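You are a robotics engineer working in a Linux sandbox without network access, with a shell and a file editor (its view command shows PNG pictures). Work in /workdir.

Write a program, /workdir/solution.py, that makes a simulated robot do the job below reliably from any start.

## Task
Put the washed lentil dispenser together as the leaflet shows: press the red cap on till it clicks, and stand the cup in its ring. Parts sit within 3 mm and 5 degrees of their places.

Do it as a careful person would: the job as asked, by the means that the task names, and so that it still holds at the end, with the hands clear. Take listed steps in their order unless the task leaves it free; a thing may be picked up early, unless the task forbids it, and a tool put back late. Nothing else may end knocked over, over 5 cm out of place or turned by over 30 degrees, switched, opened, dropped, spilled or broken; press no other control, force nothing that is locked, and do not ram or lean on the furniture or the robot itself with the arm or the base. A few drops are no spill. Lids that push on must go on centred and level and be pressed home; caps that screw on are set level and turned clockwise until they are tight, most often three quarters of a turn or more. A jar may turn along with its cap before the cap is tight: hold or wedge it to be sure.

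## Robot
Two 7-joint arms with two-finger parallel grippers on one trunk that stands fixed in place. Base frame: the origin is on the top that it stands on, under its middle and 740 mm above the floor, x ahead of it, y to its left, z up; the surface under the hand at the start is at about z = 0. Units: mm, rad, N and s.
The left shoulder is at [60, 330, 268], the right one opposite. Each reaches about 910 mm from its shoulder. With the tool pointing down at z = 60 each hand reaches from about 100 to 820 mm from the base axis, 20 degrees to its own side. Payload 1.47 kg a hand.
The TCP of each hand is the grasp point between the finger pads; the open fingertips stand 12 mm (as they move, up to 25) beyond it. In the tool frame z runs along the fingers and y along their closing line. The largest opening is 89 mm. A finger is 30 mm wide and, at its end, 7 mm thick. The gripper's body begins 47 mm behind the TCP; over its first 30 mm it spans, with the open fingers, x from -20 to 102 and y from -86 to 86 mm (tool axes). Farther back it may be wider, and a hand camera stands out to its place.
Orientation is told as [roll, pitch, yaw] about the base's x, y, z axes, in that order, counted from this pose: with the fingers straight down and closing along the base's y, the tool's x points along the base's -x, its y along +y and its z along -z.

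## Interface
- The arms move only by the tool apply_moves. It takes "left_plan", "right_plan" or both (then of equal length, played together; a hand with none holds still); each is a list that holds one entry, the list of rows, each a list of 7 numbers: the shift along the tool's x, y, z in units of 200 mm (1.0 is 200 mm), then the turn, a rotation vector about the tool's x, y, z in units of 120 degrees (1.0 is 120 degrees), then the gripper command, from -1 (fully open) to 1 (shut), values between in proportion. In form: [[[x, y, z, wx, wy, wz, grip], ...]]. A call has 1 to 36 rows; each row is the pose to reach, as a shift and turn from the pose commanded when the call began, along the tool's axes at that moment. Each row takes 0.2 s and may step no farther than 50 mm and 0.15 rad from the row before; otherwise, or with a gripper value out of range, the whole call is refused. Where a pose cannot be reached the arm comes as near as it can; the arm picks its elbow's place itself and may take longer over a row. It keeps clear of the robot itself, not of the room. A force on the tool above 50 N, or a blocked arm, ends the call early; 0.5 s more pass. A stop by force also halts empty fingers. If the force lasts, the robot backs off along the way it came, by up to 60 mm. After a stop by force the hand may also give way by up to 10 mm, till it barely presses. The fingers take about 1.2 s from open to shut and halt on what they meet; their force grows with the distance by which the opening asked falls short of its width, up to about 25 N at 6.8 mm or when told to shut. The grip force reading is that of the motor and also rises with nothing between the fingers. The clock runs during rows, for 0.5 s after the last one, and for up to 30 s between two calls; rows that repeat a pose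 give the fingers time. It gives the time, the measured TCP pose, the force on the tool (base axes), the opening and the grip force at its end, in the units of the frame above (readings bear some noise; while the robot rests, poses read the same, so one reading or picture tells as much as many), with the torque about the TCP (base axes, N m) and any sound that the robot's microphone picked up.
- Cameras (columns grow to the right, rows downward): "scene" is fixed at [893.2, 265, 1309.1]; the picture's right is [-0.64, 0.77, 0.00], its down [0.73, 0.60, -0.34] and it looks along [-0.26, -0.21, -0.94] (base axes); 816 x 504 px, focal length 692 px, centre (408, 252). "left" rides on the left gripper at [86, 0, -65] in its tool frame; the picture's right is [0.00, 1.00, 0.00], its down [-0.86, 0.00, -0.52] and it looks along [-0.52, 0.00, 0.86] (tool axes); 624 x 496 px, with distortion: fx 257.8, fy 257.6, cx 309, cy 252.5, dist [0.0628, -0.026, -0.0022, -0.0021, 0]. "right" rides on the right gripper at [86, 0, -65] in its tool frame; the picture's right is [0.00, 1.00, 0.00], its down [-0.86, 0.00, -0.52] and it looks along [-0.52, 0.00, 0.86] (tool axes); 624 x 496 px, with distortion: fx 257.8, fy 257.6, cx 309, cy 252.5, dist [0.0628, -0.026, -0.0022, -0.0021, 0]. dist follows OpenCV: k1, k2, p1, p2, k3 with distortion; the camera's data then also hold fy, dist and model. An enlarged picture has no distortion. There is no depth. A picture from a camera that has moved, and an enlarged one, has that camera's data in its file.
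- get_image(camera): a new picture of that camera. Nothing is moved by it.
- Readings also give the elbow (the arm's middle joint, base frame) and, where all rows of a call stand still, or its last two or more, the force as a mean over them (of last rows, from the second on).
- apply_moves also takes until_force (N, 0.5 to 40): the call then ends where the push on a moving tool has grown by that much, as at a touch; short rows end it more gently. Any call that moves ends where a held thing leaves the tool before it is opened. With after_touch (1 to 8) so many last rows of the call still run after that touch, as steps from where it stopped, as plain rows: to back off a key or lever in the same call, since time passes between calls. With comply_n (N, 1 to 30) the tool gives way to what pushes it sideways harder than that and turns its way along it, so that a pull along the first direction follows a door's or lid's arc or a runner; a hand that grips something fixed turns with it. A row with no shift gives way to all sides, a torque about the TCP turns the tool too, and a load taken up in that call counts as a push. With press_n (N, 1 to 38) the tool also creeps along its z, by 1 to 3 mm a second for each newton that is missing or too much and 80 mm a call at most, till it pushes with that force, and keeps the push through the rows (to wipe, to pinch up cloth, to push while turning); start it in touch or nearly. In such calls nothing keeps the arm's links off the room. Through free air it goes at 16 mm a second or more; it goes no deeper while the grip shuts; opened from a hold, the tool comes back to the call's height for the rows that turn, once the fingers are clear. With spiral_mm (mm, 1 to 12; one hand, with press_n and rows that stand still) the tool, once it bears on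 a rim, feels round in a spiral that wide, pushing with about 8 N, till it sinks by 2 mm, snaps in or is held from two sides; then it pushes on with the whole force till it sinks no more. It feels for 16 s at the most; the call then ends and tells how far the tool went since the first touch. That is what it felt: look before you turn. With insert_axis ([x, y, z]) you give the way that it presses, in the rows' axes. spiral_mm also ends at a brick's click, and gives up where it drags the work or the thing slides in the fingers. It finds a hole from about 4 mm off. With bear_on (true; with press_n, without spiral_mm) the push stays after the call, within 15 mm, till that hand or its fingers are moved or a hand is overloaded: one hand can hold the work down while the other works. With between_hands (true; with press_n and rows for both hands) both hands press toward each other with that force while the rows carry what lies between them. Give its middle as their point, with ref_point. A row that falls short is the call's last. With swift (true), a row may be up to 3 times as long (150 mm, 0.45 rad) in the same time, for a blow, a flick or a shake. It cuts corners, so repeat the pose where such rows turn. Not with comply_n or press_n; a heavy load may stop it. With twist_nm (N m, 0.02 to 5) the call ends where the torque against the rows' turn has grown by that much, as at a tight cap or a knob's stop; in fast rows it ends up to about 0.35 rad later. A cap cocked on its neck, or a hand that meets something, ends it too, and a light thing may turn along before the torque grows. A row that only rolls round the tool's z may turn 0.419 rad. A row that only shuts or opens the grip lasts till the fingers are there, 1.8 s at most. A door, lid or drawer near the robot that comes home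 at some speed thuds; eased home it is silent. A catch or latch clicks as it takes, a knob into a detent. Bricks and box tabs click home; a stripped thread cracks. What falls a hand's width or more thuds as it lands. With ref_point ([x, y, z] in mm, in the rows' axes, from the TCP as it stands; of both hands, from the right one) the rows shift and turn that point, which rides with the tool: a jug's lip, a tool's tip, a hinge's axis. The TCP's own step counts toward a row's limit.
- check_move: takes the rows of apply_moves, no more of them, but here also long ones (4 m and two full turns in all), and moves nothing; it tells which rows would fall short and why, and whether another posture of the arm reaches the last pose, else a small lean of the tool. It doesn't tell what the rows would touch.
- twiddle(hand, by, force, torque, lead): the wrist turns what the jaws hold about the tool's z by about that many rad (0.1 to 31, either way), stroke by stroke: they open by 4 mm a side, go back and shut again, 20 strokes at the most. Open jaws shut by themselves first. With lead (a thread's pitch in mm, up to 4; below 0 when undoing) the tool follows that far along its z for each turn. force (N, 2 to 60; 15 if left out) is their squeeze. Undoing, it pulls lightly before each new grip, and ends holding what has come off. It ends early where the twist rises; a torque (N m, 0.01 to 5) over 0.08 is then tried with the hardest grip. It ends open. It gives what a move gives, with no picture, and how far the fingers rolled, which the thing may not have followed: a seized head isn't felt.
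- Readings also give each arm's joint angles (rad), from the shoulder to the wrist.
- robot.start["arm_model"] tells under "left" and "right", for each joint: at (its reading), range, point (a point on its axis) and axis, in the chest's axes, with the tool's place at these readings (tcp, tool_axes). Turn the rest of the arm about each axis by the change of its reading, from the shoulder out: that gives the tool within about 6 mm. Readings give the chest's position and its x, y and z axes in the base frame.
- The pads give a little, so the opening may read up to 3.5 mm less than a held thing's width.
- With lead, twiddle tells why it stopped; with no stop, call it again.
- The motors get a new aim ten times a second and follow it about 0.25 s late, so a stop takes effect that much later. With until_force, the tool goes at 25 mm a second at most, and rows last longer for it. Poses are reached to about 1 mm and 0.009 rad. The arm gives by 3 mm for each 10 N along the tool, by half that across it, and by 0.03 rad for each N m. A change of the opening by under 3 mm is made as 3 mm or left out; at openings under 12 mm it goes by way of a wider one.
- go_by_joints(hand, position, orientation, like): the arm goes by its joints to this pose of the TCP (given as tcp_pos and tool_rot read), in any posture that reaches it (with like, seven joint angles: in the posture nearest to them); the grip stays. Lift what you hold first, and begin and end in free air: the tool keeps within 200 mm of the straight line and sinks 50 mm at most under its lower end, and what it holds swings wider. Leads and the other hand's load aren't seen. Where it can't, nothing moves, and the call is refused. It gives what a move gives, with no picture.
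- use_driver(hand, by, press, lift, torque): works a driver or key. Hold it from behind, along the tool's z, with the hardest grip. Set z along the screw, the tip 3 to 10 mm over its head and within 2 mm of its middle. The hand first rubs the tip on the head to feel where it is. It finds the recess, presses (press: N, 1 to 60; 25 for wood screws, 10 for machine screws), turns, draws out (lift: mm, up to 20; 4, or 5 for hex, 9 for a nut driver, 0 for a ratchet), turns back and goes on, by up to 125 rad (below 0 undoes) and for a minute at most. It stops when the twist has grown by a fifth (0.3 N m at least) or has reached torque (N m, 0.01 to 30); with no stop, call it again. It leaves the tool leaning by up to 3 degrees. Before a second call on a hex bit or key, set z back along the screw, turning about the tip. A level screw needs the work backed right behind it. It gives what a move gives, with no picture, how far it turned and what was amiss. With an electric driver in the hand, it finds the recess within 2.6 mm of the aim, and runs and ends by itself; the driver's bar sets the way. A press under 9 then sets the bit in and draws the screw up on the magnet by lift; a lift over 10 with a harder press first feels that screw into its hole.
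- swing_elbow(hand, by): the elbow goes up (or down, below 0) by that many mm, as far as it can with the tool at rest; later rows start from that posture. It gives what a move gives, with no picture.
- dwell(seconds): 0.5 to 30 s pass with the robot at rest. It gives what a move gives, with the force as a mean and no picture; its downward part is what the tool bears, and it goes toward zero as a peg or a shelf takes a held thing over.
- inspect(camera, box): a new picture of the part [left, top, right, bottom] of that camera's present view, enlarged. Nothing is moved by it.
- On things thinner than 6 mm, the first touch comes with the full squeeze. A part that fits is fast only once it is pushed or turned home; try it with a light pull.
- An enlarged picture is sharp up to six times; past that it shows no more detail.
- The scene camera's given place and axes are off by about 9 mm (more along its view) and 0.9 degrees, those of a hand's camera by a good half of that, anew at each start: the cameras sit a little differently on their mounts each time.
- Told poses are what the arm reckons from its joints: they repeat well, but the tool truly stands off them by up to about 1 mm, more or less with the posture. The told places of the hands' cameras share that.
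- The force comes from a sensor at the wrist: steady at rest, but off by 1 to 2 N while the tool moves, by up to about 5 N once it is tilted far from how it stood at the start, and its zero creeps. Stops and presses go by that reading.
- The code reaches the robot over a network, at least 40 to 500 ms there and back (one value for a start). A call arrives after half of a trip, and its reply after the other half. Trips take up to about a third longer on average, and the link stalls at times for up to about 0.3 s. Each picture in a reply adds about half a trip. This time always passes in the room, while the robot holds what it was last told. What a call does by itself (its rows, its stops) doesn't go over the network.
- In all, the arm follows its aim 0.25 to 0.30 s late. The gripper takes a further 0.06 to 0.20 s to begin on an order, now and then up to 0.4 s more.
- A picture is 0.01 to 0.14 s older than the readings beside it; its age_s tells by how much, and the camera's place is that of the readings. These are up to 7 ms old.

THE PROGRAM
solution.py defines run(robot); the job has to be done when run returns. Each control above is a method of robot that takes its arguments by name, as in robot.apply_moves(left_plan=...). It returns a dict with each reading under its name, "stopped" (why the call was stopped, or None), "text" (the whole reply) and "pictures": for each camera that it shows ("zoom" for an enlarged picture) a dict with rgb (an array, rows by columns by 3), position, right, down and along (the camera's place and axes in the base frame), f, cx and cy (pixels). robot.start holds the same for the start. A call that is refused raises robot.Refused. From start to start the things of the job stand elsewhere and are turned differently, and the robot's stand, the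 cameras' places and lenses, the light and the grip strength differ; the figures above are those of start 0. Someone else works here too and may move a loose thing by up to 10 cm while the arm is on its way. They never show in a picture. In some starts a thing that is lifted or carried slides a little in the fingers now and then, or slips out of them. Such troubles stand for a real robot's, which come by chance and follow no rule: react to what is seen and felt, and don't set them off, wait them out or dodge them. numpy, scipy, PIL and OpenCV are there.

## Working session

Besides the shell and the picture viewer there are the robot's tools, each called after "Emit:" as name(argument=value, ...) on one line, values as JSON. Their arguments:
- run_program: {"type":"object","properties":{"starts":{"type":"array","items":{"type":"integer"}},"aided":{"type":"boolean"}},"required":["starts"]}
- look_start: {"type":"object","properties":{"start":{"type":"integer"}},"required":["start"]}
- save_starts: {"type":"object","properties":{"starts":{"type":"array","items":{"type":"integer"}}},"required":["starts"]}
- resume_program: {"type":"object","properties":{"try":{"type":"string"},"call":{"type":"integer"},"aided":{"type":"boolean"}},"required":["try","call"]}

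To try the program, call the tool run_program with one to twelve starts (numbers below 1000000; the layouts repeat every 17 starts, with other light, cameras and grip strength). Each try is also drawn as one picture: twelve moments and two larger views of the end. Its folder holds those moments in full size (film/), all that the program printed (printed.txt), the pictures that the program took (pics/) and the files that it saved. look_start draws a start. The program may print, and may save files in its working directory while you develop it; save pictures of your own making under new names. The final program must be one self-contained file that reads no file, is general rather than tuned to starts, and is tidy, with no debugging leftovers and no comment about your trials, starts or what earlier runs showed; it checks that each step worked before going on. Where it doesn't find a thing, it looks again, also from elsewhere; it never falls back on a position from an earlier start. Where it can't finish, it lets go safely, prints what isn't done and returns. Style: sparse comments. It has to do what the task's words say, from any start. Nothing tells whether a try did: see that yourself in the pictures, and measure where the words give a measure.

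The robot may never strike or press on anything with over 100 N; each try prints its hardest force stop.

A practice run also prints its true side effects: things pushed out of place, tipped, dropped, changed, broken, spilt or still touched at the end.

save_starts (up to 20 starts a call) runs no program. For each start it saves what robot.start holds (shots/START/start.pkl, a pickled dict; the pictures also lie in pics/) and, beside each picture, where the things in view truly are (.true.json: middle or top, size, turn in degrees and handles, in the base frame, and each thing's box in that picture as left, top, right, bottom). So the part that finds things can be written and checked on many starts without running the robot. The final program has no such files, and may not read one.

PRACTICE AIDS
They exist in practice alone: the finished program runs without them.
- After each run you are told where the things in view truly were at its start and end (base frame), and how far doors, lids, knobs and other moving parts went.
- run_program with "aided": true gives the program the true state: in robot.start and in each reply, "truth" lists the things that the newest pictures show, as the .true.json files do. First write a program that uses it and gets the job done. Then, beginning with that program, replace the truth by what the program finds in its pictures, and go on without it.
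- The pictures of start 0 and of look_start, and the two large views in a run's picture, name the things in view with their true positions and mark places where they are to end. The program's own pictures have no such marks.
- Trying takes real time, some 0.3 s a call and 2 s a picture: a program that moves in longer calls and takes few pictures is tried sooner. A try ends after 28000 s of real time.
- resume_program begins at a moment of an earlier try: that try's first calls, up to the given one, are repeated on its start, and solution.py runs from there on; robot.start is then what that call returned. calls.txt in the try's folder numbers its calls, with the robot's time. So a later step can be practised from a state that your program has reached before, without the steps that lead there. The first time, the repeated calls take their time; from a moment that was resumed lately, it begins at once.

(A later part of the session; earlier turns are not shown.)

```bash
cd /workdir; sed -n 1650,2102p solution.py
```

```text
    return np.degrees(rotvec((inv(seat) @ aligned(name, T, seat))[:3, :3])[0])


class Job:
    def __init__(self, robot):
        self.link, self.world = Link(robot), World()
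        self.places, self.fitted = self.world.places, self.world.fitted
        self.arms = [Arm(self.link, self.world, side) for side in ("right", "left")]
        self.arms[0].other, self.arms[1].other = self.arms[::-1]
        self.eyes = Eyes(self.world, self.arms)
        self.grips = all_grips()
        self.surveyed, self.lost, self.fumbled = False, set(), False
        self.goes, self.fumbles, self.checks = Counter(), Counter(), Counter()

    def seat(self, name):
        return self.places[SEATS[name].mate] @ SEATS[name].T

    def seat_by_stand(self, name):
        return self.places[name] if name == "stand" else self.seat_by_stand(SEATS[name].mate) @ SEATS[name].T

    def takes(self, name):
        return [way._replace(cost=way.cost + self.fumbles[arm, name])
                for arm in self.arms for way in ways_to_take(arm, name, [self.places[name]], self.grips[name])]

    def fits(self, name, grips=None, arms=None):
        """Ways to fit the part; the fingers keep well clear of the stand's shelf unless that has led nowhere."""
        ways, margin = [], 2.4 * (name in ("tray", "cup") and self.goes[len(self.fitted)] < 6)
        for arm in arms or self.arms:
            own = ways_to_fit(arm, name, self.seat(name), grips or self.grips[name], margin)
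            if own and name == "cap":
                backings = ways_to_push(arm.other, self.places["axle"] @ KNOB_FACE)
                own = [way._replace(cost=with_backing(way, backings)[0]) for way in own]
            ways += [way._replace(cost=way.cost + 2 * self.fumbles[arm, name]) for way in own if way.cost < np.inf]
        return ways

    def via_table(self, name, takes, fits):
        """Ways to take the part and set it down where a grip that fits can take it, each with its cost in all."""
        def at_spots(spots, ways):
            return [way for arm in self.arms for way in ways_to_take(arm, name, spots, used(ways, arm, 9))]

        plans = []
        for _ in range(8 if takes and fits else 0):
            spots = free_places(self.world, name, 8)
            retakes = followed(at_spots(spots, fits), fits)
            for spot in spots:
                alike = [spot @ S for S in SEATS[name].turns]
                retake = cheapest(way for way in retakes if any(np.allclose(T, way.part) for T in alike))
                downs = at_spots([spot], takes) if retake else []
                take = cheapest(followed(takes, downs))
                if take:
                    down = cheapest(way for way in downs if way.arm is take.arm and way.grip is take.grip)
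                    plans.append(Plan(take.cost + retake.cost, take, down))
            if len(plans) > 3:
                break
        return plans

    def plan(self, name):
        """A way to take the part, and a way to set it down for another grip if it can't go straight to its seat."""
        takes, fits = self.takes(name), self.fits(name)
        if not takes or not fits:
            return None
        plans = [Plan(way.cost, way, None) for way in followed(takes, fits)]
        at_best = cheapest(takes).cost + min(way.cost + way.grip.cost for way in fits) + 2.5
        if not plans or cheapest(plans).cost > at_best:
            plans += self.via_table(name, takes, fits)
        return cheapest(plans) or Plan(np.inf, cheapest(takes), None)

    def make_room(self, name):
        """Picks up the loose part that keeps this one from being taken or fitted."""
        def distance(other):
            return min(norm((self.places[other] - self.places[hemmed])[:2, 3]) for hemmed in (name, "stand"))

        for other in sorted(set(self.undone()[1:]) & set(self.places), key=distance)[:3]:
            way, place = cheapest(self.takes(other)), self.places.pop(other)
            helps = way and self.takes(name) and self.fits(name)
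            self.places[other] = place
            if helps:
                return self.take(other, way)
        raise Missing(name, "lies so that no grip takes it to its seat")

    def grasp(self, name, arm, grip, part, posture):
        arm.grip(grip.opening)
        arm.travel(posture)
        views = []
        for back in (85, 35):
            part = self.eyes.watch(arm, name, part, views)
            arm.glide(part @ grip.T @ at(z=-back))
        part = self.eyes.watch(arm, name, part, views)
        arm.settle(part @ grip.T @ at(z=-35))
        arm.way_out = [arm.T]
        arm.move(part @ grip.T, 3, until_force=6)
        if not near(arm.T, part @ grip.T, 3, 2):
            self.fumbles[arm, name] += 1
            raise Missing(name, "was not reached: the fingers met something")
        self.eyes.watch(arm, name, part, views)
        arm.grip(0)
        if arm.gap < 1 or abs(arm.gap - grip.width) > 5:
            if arm.gap > grip.width:
                self.eyes.note_rest(name)
            arm.grip(grip.opening)
            raise Missing(name)
        arm.held, arm.hold, arm.pinch = name, inv(arm.T) @ self.places.pop(name), grip
        arm.way_out, arm.settled_hold, arm.clarity = [], arm.hold, 1.0

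    def take(self, name, way):
        arm = way.arm
        arm.other.park()
        self.grasp(name, arm, way.grip, way.part, way.postures[0])
        arm.glide(at(z=20) @ arm.T, 4)
        arm.glide(at(z=120) @ arm.T, 20)
        self.eyes.see_held(arm)

    def let_go(self, arm):
        arm.relax()
        self.places[arm.held] = arm.T @ arm.hold
        arm.held, arm.way_out = None, []
        arm.grip(arm.pinch.opening)
        arm.glide(arm.T @ at(z=-25), 5)
        arm.glide(arm.T @ at(z=-60), 20)

    def set_down(self, way):
        arm, name = way.arm, way.arm.held
        arm.other.park()
        arm.travel(way.postures[-1])
        if not self.fumbled:
            self.eyes.see_held(arm)
        goal = way.part @ inv(arm.hold)
        arm.glide(at(z=70 if self.fumbled else 30) @ goal)
        arm.rest = arm.force
        arm.move(at(z=-2) @ goal, 3, until_force=4)
        if self.fumbled or not near(arm.T, goal, 4, 2):
            self.lost.add(name)
        self.fumbled = False
        self.let_go(arm)
        arm.rise()

    def put_away(self, arm):
        """Sets the held part down wherever there is room: upright if it can, or else as it is held."""
        for attitude in [None] * 6 + [arm.T @ arm.hold] * 6:
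            way = cheapest(ways_to_take(arm, arm.held, free_places(self.world, arm.held, 12, attitude), [arm.grip_now]))
            if way:
                self.fumbled |= attitude is not None
                return self.set_down(way)
        raise Setback(f"there is no room to set the {arm.held} down")

    def line_up(self, arm, place):
        """Brings the held part to this place, counted from its seat, by sight, and gives the seat."""
        for _ in range(3):
            seat = self.eyes.see_seat(arm)
            there = near(arm.T @ arm.hold, seat @ place, 1, 0.7)
            arm.settle(seat @ place @ inv(arm.hold))
            if there:
                break
        return seat

    def push_home(self, arm, seat, axis, step=1.5, **options):
        """Pushes the held part along the axis as far as its seat; tells how far short it stays."""
        def short():
            return (seat - arm.T @ arm.hold)[:3, 3] @ axis

        for _ in range(2):
            if short() > 1.5 and (arm.rest - arm.force) @ axis < 3:
                arm.move(pose((short() + 1) * axis) @ arm.T, step, **{"until_force": 5, **options})
        return short()

    def lower(self, arm, seat):
        """A part that is hard to see in the hand is also let go a little short, to be looked at and put right."""
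        return self.push_home(arm, seat, -Z, 2.5, until_force=4) < (7 if arm.pinch.blind or arm.held == "cup" else 3.5)

    def slide_tray(self, arm, seat):
        """Weaves the tray down between the rails and slides it to its stop."""
        arm.hold = arm.hold @ inv(TIPPED)
        drop, shares = (arm.T @ arm.hold - seat)[2, 3] - 3, np.arange(1, 37) / 36
        arm.nudge(np.outer(1.6 * np.sin(8 * np.pi * shares), seat[:3, 0]) - np.outer(drop * shares, Z), until_force=10)
        if self.push_home(arm, seat @ at(y=-9), seat[:3, 1], 4, until_force=8, comply_n=3) > 10:
            raise Fumbled("the tray does not go in")
        self.push_home(arm, seat @ at(y=3), seat[:3, 1], 2, until_force=5)
        arm.relax()
        arm.move(at(z=-2.5) @ arm.T, 1.5, until_force=4)
        return True

    def thread_axle(self, arm, seat):
        """The collar enters only when centred and barely pressed, so the last stretch is made weaving."""
        axis = -seat[:3, 0]
        if self.push_home(arm, seat @ at(6), axis, 2, until_force=4) > 2:
            return False
        phases = np.arange(1, 13) * np.pi / 6
        weave = np.c_[-phases / 6, np.sin(phases), 1.5 * np.sin(2 * phases)] @ seat[:3, :3].T
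        for _ in range(12):
            if (arm.T @ arm.hold - seat)[:3, 3] @ axis > 1.8 or (arm.rest - arm.force) @ axis > 4:
                break
            arm.nudge(weave)
        arm.relax()
        self.square_wheel(arm, seat)
        return True

    def square_wheel(self, arm, seat):
        """The wheel has play on the axle; rocking the knob leaves both of them straight."""
        roll = roll_of("axle", arm.T @ arm.hold, seat)
        rolls = np.r_[np.linspace(0, 5 - roll, 5), np.linspace(5, -5, 6) - roll, np.linspace(-5, 0, 3) - roll]
        axle = arm.T @ arm.hold
        arm.play([axle @ turn(X, degrees) @ inv(arm.hold) for degrees in rolls])

    def set_finger(self, way, name, face):
        """Sets the hand's shut fingers on an end face of the axle or cap."""
        arm = way.arm
        arm.grip(0)
        arm.travel(way.postures[0])
        self.places[name] = self.eyes.see(arm, name, self.places[name], 2, 0.5)
        arm.glide(finger_on(self.places[name] @ face @ at(18), way.part))
        arm.way_out, arm.rest = [arm.T], arm.force
        arm.settle(finger_on(self.places[name] @ face @ at(4), way.part))
        arm.glide(finger_on(self.places[name] @ face @ at(1), way.part), 1)

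    def back_knob(self, way):
        """Sets the other hand on the knob, clear of this way, so that the axle can't slide out."""
        backing = with_backing(way, ways_to_push(way.arm.other, self.places["axle"] @ KNOB_FACE))[1]
        if not backing:
            raise Setback("no hand can back the knob")
        way.arm.park()
        self.set_finger(backing, "axle", KNOB_FACE)
        return backing

    def squeeze(self, arm, axis, force):
        """Both hands work toward that force between them and keep their lines; tells whether it clicked."""
        hands = {arm: axis, arm.other: -axis}
        lines = {hand: hand.T for hand in hands}
        for _ in range(30):
            push, backing = ((hand.rest - hand.force) @ inward for hand, inward in hands.items())
            missing = force - (push + backing) / 2
            if abs(missing) < 1.2 or (force and (abs(push - backing) > 7 or (arm.T - lines[arm])[:3, 3] @ axis > 14)):
                break
            step = np.clip(0.45 * missing, -2.5, 1.3)
            forced_back = (arm.other.T - lines[arm.other])[:3, 3] @ axis
            shift = np.clip(0.25 * (backing - push) - 0.7 * max(0, forced_back - 1.5), -1.3, 1.3)
            advances = {arm: step + shift, arm.other: step * (push > 1.5) - shift}
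            plans = {}
            for hand, inward in hands.items():
                depth = (hand.T - lines[hand])[:3, 3] @ inward + advances[hand]
                plans[f"{hand.side}_plan"] = hand.rows([pose(depth * inward) @ lines[hand]] * 3)
            reply = self.link.call("apply_moves", **plans)
            if reply["stopped"] or (force and self.link.clicked):
                break

    def start_cap(self, arm, seat):
        """Slips the cap over the pin and pushes as hard as the grip allows."""
        axis, self.link.clicked = seat[:3, 0], False
        for depth in (-9, -6):
            arm.move(pose(((seat @ at(depth) - arm.T @ arm.hold)[:3, 3] @ axis) * axis) @ arm.T, 1.5)
            if (arm.rest - arm.force) @ axis > 1.5:
                return False
        self.squeeze(arm, axis, 6)
        entered = (inv(seat) @ arm.T @ arm.hold)[0, 3] > -6
        for force in (16, 0)[not entered or self.link.clicked:]:
            self.squeeze(arm, axis, force)
        return entered

    def click_cap(self, arm, backing):
        """The cap would slide in a grip, so it is pressed on its end face."""
        push = with_backing(backing, ways_to_push(arm, self.places["cap"] @ CAP_FACE))[1]
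        if not push:
            raise Setback("no hand can press the cap")
        arm.rise()
        self.set_finger(push, "cap", CAP_FACE)
        for force in (35, 0):
            self.squeeze(arm, self.seat("cap")[:3, 0], force)
        self.withdraw()
        if not self.link.clicked:
            raise Setback("the cap did not click")
        self.places["cap"] = self.seat("cap")

    def insert(self, way):
        """From the line-up place into the seat, if need be a little to each side; then lets go and looks."""
        arm, name = way.arm, way.arm.held
        enter = {"tray": self.slide_tray, "axle": self.thread_axle, "cap": self.start_cap}.get(name, self.lower)
        for a, b, roll in WHEEL_SHIFTS if name == "wheel" else SHIFTS:
            change = at(0, b, a + 0.5) if name in ("axle", "cap") else at(a, b, 0)
            if name == "axle":
                change = change @ turn(X, roll + roll_of("wheel", self.places["wheel"], self.seat("wheel")))
            seat = self.line_up(arm, pose(way.offsets[-1]) @ change @ way.part)
            arm.way_out.append(arm.T)
            arm.rest = arm.force
            if enter(arm, seat):
                break
            arm.glide(arm.way_out.pop(), 5)
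        else:
            raise Fumbled(f"the {name} does not go in")
        self.let_go(arm)

    def centre(self, name, goal):
        """Shifts a part within its play by just as much as it was seen to be off; gives the arm that did it."""
        way, part = cheapest(self.fits(name)), self.places[name]
        if not way:
            raise Setback(f"no grip fits the {name} where it is")
        arm, S = way.arm, way.part
        arm.other.park()
        self.grasp(name, arm, way.grip, aligned(name, part, self.seat(name) @ S), way.postures[-1])
        arm.hold = inv(arm.T) @ part
        arm.glide(at(z=3) @ arm.T, 1.5)
        arm.settle(at(z=3) @ goal @ inv(arm.hold))
        arm.rest = arm.force
        self.lower(arm, goal)
        self.let_go(arm)
        return arm

    def confirm(self, arm, name):
        """Looks whether the part sits in its place, and counts it as fitted if so."""
        arm.rise()
        views = self.eyes.look_over(arm, name)
        seat = self.seat_by_stand(name) if name == "lid" else self.eyes.see_mate(arm, name, views)
        self.places[SEATS[name].mate] = seat @ inv(SEATS[name].T)
        T = aligned(name, self.eyes.see(arm, name, self.places[name], (3, 3, 1.2), 3, views), seat)
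        if name == "cup" and near(T, seat, 5, 4):
            standing = pose((*T[:2, 3], seat[2, 3]), seat[:3, :3])
            T = self.eyes.see(arm, name, standing, (3, 3, 0.1), (0.1, 0.1, 3), views)
        self.places[name], shift = T, (inv(seat) @ T)[:3, 3]
        self.checks[name] += 1
        if name in ("lid", "cup") and self.checks[name] < 4 and near(T, seat, 5, 7) and norm(shift[:2]) > 1.7:
            return self.confirm(self.centre(name, seat), name)
        turned = angle(T[:3, 0], seat[:3, 0]) if name in ("wheel", "axle", "cap") else apart(T, seat)[1]
        proud = (name == "axle" and shift[0] > 1.8) or (name == "lid" and angle(T[:3, 2], Z) > 2.5)
        if norm(shift) > 2.8 or turned > 4 or proud:
            raise Setback(f"the {name} is not home")
        self.fitted.append(name)

    def install(self, way):
        arm, name = way.arm, way.arm.held
        backing = self.back_knob(way) if name == "cap" else arm.other.park()
        arm.travel(way.postures[0])
        self.eyes.see_held(arm)
        self.eyes.see_stand(arm)
        for offset in way.offsets:
            arm.way_out.append(arm.T)
            gently = {} if offset is way.offsets[0] else {"until_force": 8}
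            arm.glide(self.seat(name) @ pose(offset) @ way.part @ inv(arm.hold), 12, **gently)
            if offset is way.offsets[-2]:
                self.eyes.see_seat(arm)
        self.insert(way)
        if name == "cap" and not self.link.clicked:
            self.click_cap(arm, backing)
        self.confirm(arm, name)

    def reseat(self, name):
        """Takes a part that sits badly where it is, and puts it in anew."""
        way = cheapest(self.fits(name))
        if not way:
            raise Setback(f"no grip fits the {name} where it is")
        way.arm.other.park()
        if name == "cap":
            self.click_cap(way.arm, self.back_knob(way))
        else:
            part = aligned(name, self.places[name], self.seat(name) @ way.part)
            self.grasp(name, way.arm, way.grip, part, way.postures[-1])
            way.arm.glide(pose(self.seat(name)[:3, :3] @ way.offsets[-1]) @ way.arm.T, 4)
            self.insert(way)
        self.confirm(way.arm, name)

    def advance(self, name):
        """One go at the part, from wherever it is now."""
        holder = next((arm for arm in self.arms if arm.held), None)
        if holder and (self.fumbled or holder.held != name):
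            return self.put_away(holder)
        if not holder:
            if name not in self.places:
                raise Missing(name, "has not been seen")
            if near(aligned(name, self.places[name], self.seat(name)), self.seat(name), 25, 15):
                return self.reseat(name)
            plan = self.plan(name)
            if not plan:
                return self.make_room(name)
            self.take(name, plan.take)
            if plan.down:
                return self.set_down(plan.down)
            holder = plan.take.arm
        way = cheapest(self.fits(name, [holder.grip_now], [holder]))
        return self.install(way) if way else self.put_away(holder)

    def withdraw(self):
        """Takes both hands out into the open; a part that has left the fingers is to be looked for below them."""
        for arm in self.arms:
            if arm.held and self.link.call("dwell", seconds=1.5) and arm.gap < 1:
                place = arm.T @ arm.hold
                self.places[arm.held] = at(z=KINDS[arm.held].height - apply(place, SHAPES[arm.held].centre)[2]) @ place
                self.lost.add(arm.held)
                self.fumbled, arm.held = False, None
            while arm.way_out:
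                arm.move(arm.way_out.pop(), 6, until_force=12)
            arm.rise()

    def review(self):
        for name in self.eyes.review():
            self.fitted.remove(name)
            self.lost.add(name)

    def find_lost(self):
        if self.lost & {"stand", *self.fitted}:
            self.eyes.search("stand")
            self.lost -= {"stand", *self.fitted}
            self.review()
        for name in sorted(self.lost):
            self.eyes.search(name)
            self.lost.remove(name)

    def undone(self):
        return [name for name in SEATS if name not in self.fitted]

    def take_note(self, setback):
        if isinstance(setback, Missing):
            self.lost.add(setback.name)
        for arm in self.arms:
            if arm.held and isinstance(setback, Fumbled):
                self.fumbled = True
                self.fumbles[arm, arm.held] += 1
                self.lost.add("stand")

    def work(self):
        """Goes from step to step until all is done, or until one step has been begun too often."""
        while self.goes[len(self.fitted)] < 14:
            self.goes[len(self.fitted)] += 1
            try:
                self.withdraw()
                if not self.surveyed:
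                    self.eyes.survey()
                    self.surveyed = True
                self.find_lost()
                if self.undone():
                    self.advance(self.undone()[0])
                else:
                    self.review()
                    if not self.undone():
                        return
            except FAULTS as setback:
                print(f"Setback: {setback}.")
                self.take_note(setback)

    def stand_down(self):
        """Sets down what is still held and takes the hands clear."""
        for arm in self.arms * 2:
            try:
                self.withdraw()
                if arm.held:
                    self.fumbled = True
                    self.put_away(arm)
                arm.park()
            except FAULTS as setback:
                print(f"Setback: {setback}.")


def run(robot):
    job = Job(robot)
    job.work()
    job.stand_down()
    print(f"Not fitted: {', '.join(job.undone())}." if job.undone() else "The dispenser is put together.")
```

Emit:
run_program(starts=[128,129,130,131,132,133,134,135,136])

```text
start 128: the program ran to its end; ended at 961 s after 708 calls; force stops 0; side effects: none; picture: runs/052_start128/film.png
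truly, at the start (base frame, mm): dispenser stand middle [464.0, -79.0, 52.0], turned 97.0 degrees; drip tray middle [631.0, -357.0, 20.0], turned 19.0 degrees; wheel housing middle [464.0, 138.0, 49.0], turned 6.0 degrees; paddle wheel middle [448.0, 242.0, 39.0], turned 2.0 degrees; knob axle middle [533.0, 224.0, 28.0], turned 95.0 degrees; lentil hopper middle [596.0, -508.0, 51.0], turned 75.0 degrees; stone sieve middle [464.0, -356.0, 20.0], turned 119.0 degrees; hopper lid middle [652.0, -188.0, 23.0], turned 103.0 degrees; portion cup middle [658.0, 9.0, 25.0], turned -2.0 degrees; axle cap middle [581.0, 139.0, 20.0], turned -177.0 degrees; wheel board middle [518.0, 225.0, 20.0], turned 92.0 degrees; hopper board middle [539.0, -348.0, 5.0], turned 103.0 degrees; dispenser leaflet middle [193.0, -38.0, 133.0], turned 93.0 degrees
truly, at the end (base frame, mm): dispenser stand middle [464.0, -79.0, 52.0], turned 97.0 degrees; drip tray middle [473.0, -77.0, 25.0], turned 96.0 degrees; wheel housing middle [461.0, -79.0, 129.0], turned 97.0 degrees; paddle wheel middle [462.0, -80.0, 137.0], turned 7.0 degrees; knob axle middle [461.0, -73.0, 136.0], turned 6.0 degrees; lentil hopper middle [461.0, -79.0, 205.0], turned 97.0 degrees; stone sieve middle [462.0, -79.0, 244.0], turned 97.0 degrees; hopper lid middle [462.0, -78.0, 263.0], turned 97.0 degrees; portion cup middle [486.0, -76.0, 43.0], turned 97.0 degrees; axle cap middle [466.0, -115.0, 136.0], turned 6.0 degrees; hopper board middle [539.0, -348.0, 5.0], turned 103.0 degrees; wheel board middle [517.0, 225.0, 20.0], turned 93.0 degrees
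The dispenser is put together.

start 129: the program ran to its end; ended at 1417 s after 950 calls; force stops 0; side effects: none; picture: runs/052_start129/film.png
truly, at the start (base frame, mm): dispenser stand middle [471.0, 48.0, 52.0], turned 19.0 degrees; drip tray middle [653.0, -345.0, 20.0], turned -162.0 degrees; wheel housing middle [455.0, 240.0, 49.0], turned 90.0 degrees; paddle wheel middle [456.0, 340.0, 39.0], turned 0.0 degrees; knob axle middle [540.0, 318.0, 28.0], turned 92.0 degrees; lentil hopper middle [368.0, -327.0, 52.0], turned 24.0 degrees; stone sieve middle [569.0, -185.0, 20.0], turned 163.0 degrees; hopper lid middle [637.0, -25.0, 15.0], turned 167.0 degrees; portion cup middle [663.0, 139.0, 24.0], turned 7.0 degrees; axle cap middle [584.0, 231.0, 20.0], turned -179.0 degrees; dispenser leaflet middle [194.0, -13.0, 133.0], turned 90.0 degrees; wheel board middle [525.0, 320.0, 20.0], turned 90.0 degrees; hopper board middle [532.0, -260.0, 5.0], turned 93.0 degrees
truly, at the end (base frame, mm): dispenser stand middle [471.0, 48.0, 52.0], turned 19.0 degrees; drip tray middle [474.0, 39.0, 25.0], turned 18.0 degrees; wheel housing middle [470.0, 49.0, 129.0], turned 18.0 degrees; paddle wheel middle [470.0, 49.0, 137.0], turned -71.0 degrees; knob axle middle [475.0, 50.0, 136.0], turned -73.0 degrees; lentil hopper middle [471.0, 49.0, 205.0], turned 19.0 degrees; stone sieve middle [471.0, 50.0, 244.0], turned -161.0 degrees; hopper lid middle [471.0, 50.0, 263.0], turned 19.0 degrees; portion cup middle [478.0, 26.0, 43.0], turned 19.0 degrees; axle cap middle [435.0, 37.0, 136.0], turned 109.0 degrees; teal t-shirt middle [287.0, -554.0, 40.0], its own corners (two of the hem, then the upper outer ends) [[226.0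, -580.0, 5.0], [277.0, -533.0, 5.0], [394.0, -566.0, 5.0], [311.0, -594.0, 5.0]], the middle of its top edge [303.0, -573.0, 83.0], 17% lying open; clothes basket middle [305.0, -542.0, 45.0], turned 90.0 degrees; wheel board middle [525.0, 320.0, 20.0], turned 90.0 degrees; hopper board middle [532.0, -260.0, 5.0], turned 93.0 degrees
Setback: the housing is not where it should be.
Setback: the right hand fell short: stopped in row 6 (right hand): the held thing left the tool; the commanded pose is now the measured one.
Setback: the right arm was stopped: stopped (right hand): the held thing left the tool; the commanded pose is now the measured one.
Setback: the cup has slid in the fingers.
The dispenser is put together.

start 130: the program ran to its end; ended at 1254 s after 908 calls; force stops 0; side effects: none; picture: runs/052_start130/film.png
truly, at the start (base frame, mm): dispenser stand middle [461.0, -77.0, 52.0], turned -144.0 degrees; drip tray middle [606.0, -497.0, 20.0], turned 46.0 degrees; wheel housing middle [449.0, 166.0, 49.0], turned -145.0 degrees; paddle wheel middle [459.0, 248.0, 39.0], turned -3.0 degrees; knob axle middle [542.0, 222.0, 28.0], turned 88.0 degrees; lentil hopper middle [367.0, -323.0, 53.0], turned 19.0 degrees; stone sieve middle [651.0, -326.0, 20.0], turned 57.0 degrees; hopper lid middle [661.0, -137.0, 15.0], turned -55.0 degrees; portion cup middle [667.0, 308.0, 36.0], turned -125.0 degrees; axle cap middle [582.0, 133.0, 20.0], turned 178.0 degrees; wheel board middle [527.0, 225.0, 20.0], turned 87.0 degrees; dispenser leaflet middle [182.0, -42.0, 133.0], turned 84.0 degrees; hopper board middle [525.0, -360.0, 5.0], turned 90.0 degrees
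truly, at the end (base frame, mm): dispenser stand middle [461.0, -77.0, 52.0], turned -144.0 degrees; drip tray middle [455.0, -70.0, 25.0], turned -144.0 degrees; wheel housing middle [463.0, -79.0, 129.0], turned 36.0 degrees; paddle wheel middle [463.0, -79.0, 137.0], turned -53.0 degrees; knob axle middle [458.0, -84.0, 136.0], turned -53.0 degrees; lentil hopper middle [463.0, -80.0, 205.0], turned 36.0 degrees; stone sieve middle [462.0, -79.0, 244.0], turned 37.0 degrees; hopper lid middle [462.0, -79.0, 263.0], turned 37.0 degrees; portion cup middle [448.0, -59.0, 43.0], turned -144.0 degrees; axle cap middle [492.0, -58.0, 136.0], turned -53.0 degrees; hopper board middle [525.0, -360.0, 5.0], turned 90.0 degrees; wheel board middle [525.0, 225.0, 20.0], turned 87.0 degrees
Setback: the left hand fell short: stopped in row 5 (left hand): the held thing left the tool; the commanded pose is now the measured one.
Setback: the left arm was stopped: stopped (left hand): the held thing left the tool; the commanded pose is now the measured one.
Setback: the housing does not go in.
Setback: the sieve has slid in the fingers.
The dispenser is put together.

start 131: the program ran to its end; ended at 1260 s after 928 calls; force stops 0; side effects: none; picture: runs/052_start131/film.png
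truly, at the start (base frame, mm): dispenser stand middle [529.0, -8.0, 52.0], turned 57.0 degrees; drip tray middle [636.0, -395.0, 20.0], turned -58.0 degrees; wheel housing middle [450.0, 189.0, 49.0], turned 90.0 degrees; paddle wheel middle [451.0, 289.0, 39.0], turned 0.0 degrees; knob axle middle [535.0, 266.0, 28.0], turned 93.0 degrees; lentil hopper middle [452.0, -410.0, 55.0], turned -19.0 degrees; stone sieve middle [395.0, -239.0, 20.0], turned -138.0 degrees; hopper lid middle [566.0, -204.0, 24.0], turned -50.0 degrees; portion cup middle [544.0, 463.0, 25.0], turned 83.0 degrees; axle cap middle [579.0, 179.0, 20.0], turned -180.0 degrees; dispenser leaflet middle [185.0, -50.0, 133.0], turned 95.0 degrees; wheel board middle [520.0, 268.0, 20.0], turned 90.0 degrees; hopper board middle [507.0, -308.0, 5.0], turned 86.0 degrees
truly, at the end (base frame, mm): dispenser stand middle [529.0, -8.0, 52.0], turned 57.0 degrees; drip tray middle [537.0, -13.0, 25.0], turned 57.0 degrees; wheel housing middle [527.0, -7.0, 129.0], turned 57.0 degrees; paddle wheel middle [527.0, -7.0, 137.0], turned 147.0 degrees; knob axle middle [529.0, -3.0, 136.0], turned 148.0 degrees; lentil hopper middle [527.0, -7.0, 205.0], turned -123.0 degrees; stone sieve middle [527.0, -7.0, 244.0], turned -123.0 degrees; hopper lid middle [528.0, -8.0, 263.0], turned -123.0 degrees; portion cup middle [549.0, -19.0, 43.0], turned 58.0 degrees; axle cap middle [506.0, -39.0, 136.0], turned -34.0 degrees; hopper board middle [507.0, -308.0, 5.0], turned 86.0 degrees; wheel board middle [518.0, 268.0, 20.0], turned 90.0 degrees; teal t-shirt middle [287.0, -604.0, 40.0], its own corners (two of the hem, then the upper outer ends) [[226.0, -630.0, 5.0], [277.0, -583.0, 5.0], [393.0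, -616.0, 5.0], [311.0, -644.0, 5.0]], the middle of its top edge [302.0, -623.0, 83.0], 17% lying open
The dispenser is put together.

start 132: the program ran to its end; ended at 2572 s after 2025 calls; force stops 0; side effects: none; picture: runs/052_start132/film.png
truly, at the start (base frame, mm): dispenser stand middle [439.0, 47.0, 52.0], turned -160.0 degrees; drip tray middle [628.0, -20.0, 11.0], turned -118.0 degrees; wheel housing middle [462.0, 232.0, 49.0], turned 93.0 degrees; paddle wheel middle [458.0, 331.0, 39.0], turned 3.0 degrees; knob axle middle [543.0, 313.0, 28.0], turned 93.0 degrees; lentil hopper middle [468.0, -362.0, 55.0], turned 11.0 degrees; stone sieve middle [403.0, -214.0, 20.0], turned 91.0 degrees; hopper lid middle [602.0, -292.0, 24.0], turned -68.0 degrees; portion cup middle [650.0, 347.0, 34.0], turned -114.0 degrees; axle cap middle [592.0, 229.0, 20.0], turned -177.0 degrees; wheel board middle [528.0, 315.0, 20.0], turned 93.0 degrees; dispenser leaflet middle [205.0, -23.0, 133.0], turned 88.0 degrees; hopper board middle [525.0, -260.0, 5.0], turned 90.0 degrees
truly, at the end (base frame, mm): dispenser stand middle [439.0, 47.0, 52.0], turned -160.0 degrees; drip tray middle [436.0, 55.0, 25.0], turned -160.0 degrees; wheel housing middle [469.0, -68.0, 112.0], turned 23.0 degrees; paddle wheel middle [472.0, -73.0, 104.0], turned -66.0 degrees; knob axle middle [466.0, -75.0, 104.0], turned -66.0 degrees; lentil hopper middle [508.0, -142.0, 51.0], turned 28.0 degrees; stone sieve middle [528.0, -179.0, 53.0], turned -152.0 degrees; hopper lid middle [556.0, -265.0, 27.0], turned -49.0 degrees; portion cup middle [492.0, 414.0, 34.0], turned -175.0 degrees; axle cap middle [505.0, -59.0, 105.0], turned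 -66.0 degrees; teal t-shirt middle [287.0, -554.0, 40.0], its own corners (two of the hem, then the upper outer ends) [[226.0, -580.0, 5.0], [277.0, -533.0, 5.0], [393.0, -566.0, 5.0], [311.0, -594.0, 5.0]], the middle of its top edge [302.0, -573.0, 83.0], 17% lying open; clothes basket middle [305.0, -542.0, 45.0], turned 90.0 degrees; wheel board middle [527.0, 315.0, 20.0], turned 93.0 degrees; hopper board middle [525.0, -260.0, 5.0], turned 90.0 degrees
Setback: the housing is not where it should be.
Setback: the cup has slid in the fingers.
Setback: the cup has slid in the fingers.
Setback: the cup is not where it should be.
Setback: the left hand fell short: None.
Setback: the cup has slid in the fingers.
Setback: the cup cannot be made out in the hand.
Setback: the right arm cannot get there.
Setback: the right arm cannot get there.
Setback: the right arm cannot get there.
Setback: the right arm cannot get there.
Setback: the right arm cannot get there.
Setback: the right arm cannot get there.
Setback: the right arm cannot get there.
Setback: the right arm cannot get there.
Setback: the right arm cannot get there.
Setback: the right arm cannot get there.
Setback: the right arm cannot get there.
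Setback: the right arm cannot get there.
Setback: the right arm cannot get there.
Setback: the right arm cannot get there.
Setback: the right arm cannot get there.
Setback: the right arm cannot get there.
Setback: the left hand fell short: stopped in row 1 (left hand): the held thing left the tool; the commanded pose is now the measured one.
Not fitted: housing, axle, cap, hopper, lid, cup.

start 133: the program ran to its end; ended at 1066 s after 731 calls; force stops 0; side effects: none; picture: runs/052_start133/film.png
truly, at the start (base frame, mm): dispenser stand middle [498.0, 34.0, 52.0], turned 60.0 degrees; drip tray middle [655.0, -331.0, 20.0], turned 4.0 degrees; wheel housing middle [446.0, 250.0, 49.0], turned 92.0 degrees; paddle wheel middle [444.0, 350.0, 39.0], turned 2.0 degrees; knob axle middle [529.0, 330.0, 28.0], turned 95.0 degrees; lentil hopper middle [521.0, -325.0, 55.0], turned 172.0 degrees; stone sieve middle [377.0, -177.0, 18.0], turned 62.0 degrees; hopper lid middle [619.0, -164.0, 24.0], turned -32.0 degrees; portion cup middle [689.0, 196.0, 25.0], turned -14.0 degrees; axle cap middle [576.0, 245.0, 20.0], turned -177.0 degrees; wheel board middle [514.0, 332.0, 20.0], turned 92.0 degrees; dispenser leaflet middle [195.0, 34.0, 133.0], turned 86.0 degrees; hopper board middle [525.0, -260.0, 5.0], turned 90.0 degrees
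truly, at the end (base frame, mm): dispenser stand middle [498.0, 34.0, 52.0], turned 60.0 degrees; drip tray middle [506.0, 30.0, 25.0], turned 60.0 degrees; wheel housing middle [496.0, 35.0, 129.0], turned 60.0 degrees; paddle wheel middle [495.0, 35.0, 137.0], turned 150.0 degrees; knob axle middle [498.0, 39.0, 136.0], turned 151.0 degrees; lentil hopper middle [496.0, 34.0, 205.0], turned -120.0 degrees; stone sieve middle [496.0, 34.0, 244.0], turned 60.0 degrees; hopper lid middle [497.0, 34.0, 263.0], turned 150.0 degrees; portion cup middle [518.0, 21.0, 43.0], turned 60.0 degrees; axle cap middle [477.0, 3.0, 136.0], turned -32.0 degrees; teal t-shirt middle [287.0, -554.0, 40.0], its own corners (two of the hem, then the upper outer ends) [[226.0, -580.0, 5.0], [277.0, -533.0, 5.0], [393.0, -566.0, 5.0], [311.0, -594.0, 5.0]], the middle of its top edge [302.0, -573.0, 83.0], 17% lying open; clothes basket middle [305.0, -542.0, 45.0], turned 90.0 degrees; wheel board middle [514.0, 332.0, 20.0], turned 92.0 degrees; hopper board middle [525.0, -260.0, 5.0], turned 90.0 degrees
The dispenser is put together.

start 134: the program ran to its end; ended at 909 s after 683 calls; force stops 0; side effects: none; picture: runs/052_start134/film.png
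truly, at the start (base frame, mm): dispenser stand middle [449.0, 52.0, 52.0], turned -8.0 degrees; drip tray middle [639.0, -372.0, 20.0], turned -21.0 degrees; wheel housing middle [455.0, 240.0, 49.0], turned 90.0 degrees; paddle wheel middle [456.0, 340.0, 39.0], turned 0.0 degrees; knob axle middle [540.0, 318.0, 28.0], turned 93.0 degrees; lentil hopper middle [451.0, -327.0, 55.0], turned -23.0 degrees; stone sieve middle [398.0, -146.0, 17.0], turned -88.0 degrees; hopper lid middle [634.0, -146.0, 24.0], turned -140.0 degrees; portion cup middle [635.0, 77.0, 25.0], turned 107.0 degrees; axle cap middle [584.0, 231.0, 20.0], turned -179.0 degrees; hopper board middle [553.0, -269.0, 5.0], turned 91.0 degrees; wheel board middle [525.0, 320.0, 20.0], turned 90.0 degrees; clothes basket middle [305.0, -542.0, 45.0], turned 90.0 degrees; teal t-shirt middle [287.0, -554.0, 40.0], its own corners (two of the hem, then the upper outer ends) [[226.0, -580.0, 5.0], [277.0, -533.0, 5.0], [393.0, -566.0, 5.0], [311.0, -594.0, 5.0]], the middle of its top edge [302.0, -573.0, 83.0], 17% lying open
truly, at the end (base frame, mm): dispenser stand middle [449.0, 52.0, 52.0], turned -8.0 degrees; drip tray middle [447.0, 42.0, 25.0], turned -9.0 degrees; wheel housing middle [450.0, 55.0, 129.0], turned 172.0 degrees; paddle wheel middle [449.0, 55.0, 137.0], turned -99.0 degrees; knob axle middle [455.0, 54.0, 136.0], turned -100.0 degrees; lentil hopper middle [450.0, 55.0, 205.0], turned 172.0 degrees; stone sieve middle [450.0, 55.0, 244.0], turned 172.0 degrees; hopper lid middle [450.0, 56.0, 263.0], turned 82.0 degrees; portion cup middle [445.0, 30.0, 43.0], turned -8.0 degrees; axle cap middle [413.0, 60.0, 136.0], turned -107.0 degrees; teal t-shirt middle [287.0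, -554.0, 40.0], its own corners (two of the hem, then the upper outer ends) [[226.0, -580.0, 5.0], [277.0, -533.0, 5.0], [393.0, -566.0, 5.0], [311.0, -594.0, 5.0]], the middle of its top edge [302.0, -573.0, 83.0], 17% lying open; clothes basket middle [305.0, -542.0, 45.0], turned 90.0 degrees; wheel board middle [524.0, 320.0, 20.0], turned 90.0 degrees; hopper board middle [553.0, -269.0, 5.0], turned 91.0 degrees
The dispenser is put together.

start 135: the program ran to its end; ended at 750 s after 565 calls; force stops 0; side effects: none; picture: runs/052_start135/film.png
truly, at the start (base frame, mm): dispenser stand middle [464.0, 12.0, 52.0], turned -158.0 degrees; drip tray middle [555.0, -421.0, 19.0], turned -174.0 degrees; wheel housing middle [455.0, 240.0, 49.0], turned 90.0 degrees; paddle wheel middle [456.0, 340.0, 39.0], turned 0.0 degrees; knob axle middle [540.0, 318.0, 28.0], turned 94.0 degrees; lentil hopper middle [438.0, -316.0, 55.0], turned -16.0 degrees; stone sieve middle [446.0, -205.0, 20.0], turned 90.0 degrees; hopper lid middle [639.0, -160.0, 24.0], turned 76.0 degrees; portion cup middle [438.0, 444.0, 34.0], turned -113.0 degrees; axle cap middle [584.0, 231.0, 20.0], turned -179.0 degrees; wheel board middle [525.0, 320.0, 20.0], turned 90.0 degrees; hopper board middle [521.0, -274.0, 5.0], turned 90.0 degrees; dispenser leaflet middle [192.0, -26.0, 133.0], turned 87.0 degrees
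truly, at the end (base frame, mm): dispenser stand middle [464.0, 12.0, 52.0], turned -158.0 degrees; drip tray middle [460.0, 21.0, 25.0], turned -158.0 degrees; wheel housing middle [465.0, 11.0, 129.0], turned 22.0 degrees; paddle wheel middle [465.0, 11.0, 137.0], turned 112.0 degrees; knob axle middle [460.0, 9.0, 136.0], turned 111.0 degrees; lentil hopper middle [465.0, 11.0, 205.0], turned 21.0 degrees; stone sieve middle [464.0, 10.0, 244.0], turned -159.0 degrees; hopper lid middle [465.0, 10.0, 263.0], turned 21.0 degrees; portion cup middle [451.0, 398.0, 34.0], turned -108.0 degrees; axle cap middle [499.0, 25.0, 136.0], turned -66.0 degrees; teal t-shirt middle [287.0, -554.0, 40.0], its own corners (two of the hem, then the upper outer ends) [[226.0, -580.0, 5.0], [277.0, -533.0, 5.0], [394.0, -566.0, 5.0], [311.0, -594.0, 5.0]], the middle of its top edge [303.0, -573.0, 83.0], 17% lying open; clothes basket middle [305.0, -542.0, 45.0], turned 90.0 degrees; wheel board middle [523.0, 320.0, 20.0], turned 90.0 degrees; hopper board middle [521.0, -274.0, 5.0], turned 90.0 degrees
Setback: the cup is not where it should be.
Setback: the left arm cannot get there.
Setback: the left arm cannot get there.
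Setback: the left arm cannot get there.
Setback: the left arm cannot get there.
Setback: the left arm cannot get there.
Setback: the left arm cannot get there.
Setback: the left arm cannot get there.
Setback: the left arm cannot get there.
Setback: the left arm cannot get there.
Setback: the left arm cannot get there.
Setback: the left arm cannot get there.
Setback: the left arm cannot get there.
Setback: the left arm cannot get there.
Not fitted: cup.

start 136: the program ran to its end; ended at 975 s after 655 calls; force stops 0; side effects: none; picture: runs/052_start136/film.png
truly, at the start (base frame, mm): dispenser stand middle [485.0, -23.0, 52.0], turned 115.0 degrees; drip tray middle [606.0, -351.0, 20.0], turned -104.0 degrees; wheel housing middle [453.0, 195.0, 49.0], turned 87.0 degrees; paddle wheel middle [460.0, 295.0, 39.0], turned -3.0 degrees; knob axle middle [543.0, 268.0, 28.0], turned 88.0 degrees; lentil hopper middle [373.0, -331.0, 54.0], turned -80.0 degrees; stone sieve middle [394.0, -216.0, 20.0], turned -84.0 degrees; hopper lid middle [586.0, -237.0, 24.0], turned 89.0 degrees; portion cup middle [655.0, 170.0, 34.0], turned -6.0 degrees; axle cap middle [582.0, 179.0, 20.0], turned 178.0 degrees; dispenser leaflet middle [194.0, 27.0, 133.0], turned 82.0 degrees; wheel board middle [528.0, 271.0, 20.0], turned 87.0 degrees; hopper board middle [525.0, -306.0, 5.0], turned 89.0 degrees
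truly, at the end (base frame, mm): dispenser stand middle [485.0, -23.0, 52.0], turned 115.0 degrees; drip tray middle [493.0, -20.0, 25.0], turned 114.0 degrees; wheel housing middle [483.0, -24.0, 129.0], turned 114.0 degrees; paddle wheel middle [483.0, -24.0, 137.0], turned 24.0 degrees; knob axle middle [480.0, -19.0, 136.0], turned 24.0 degrees; lentil hopper middle [483.0, -24.0, 205.0], turned -66.0 degrees; stone sieve middle [482.0, -23.0, 244.0], turned -66.0 degrees; hopper lid middle [482.0, -24.0, 263.0], turned -155.0 degrees; portion cup middle [504.0, -15.0, 43.0], turned 115.0 degrees; axle cap middle [498.0, -58.0, 136.0], turned 24.0 degrees; hopper board middle [525.0, -306.0, 5.0], turned 89.0 degrees; wheel board middle [527.0, 271.0, 20.0], turned 87.0 degrees; teal t-shirt middle [287.0, -604.0, 40.0], its own corners (two of the hem, then the upper outer ends) [[226.0, -630.0, 5.0], [277.0, -583.0, 5.0], [394.0, -616.0, 5.0], [311.0, -644.0, 5.0]], the middle of its top edge [303.0, -623.0, 83.0], 17% lying open
The dispenser is put together.
```

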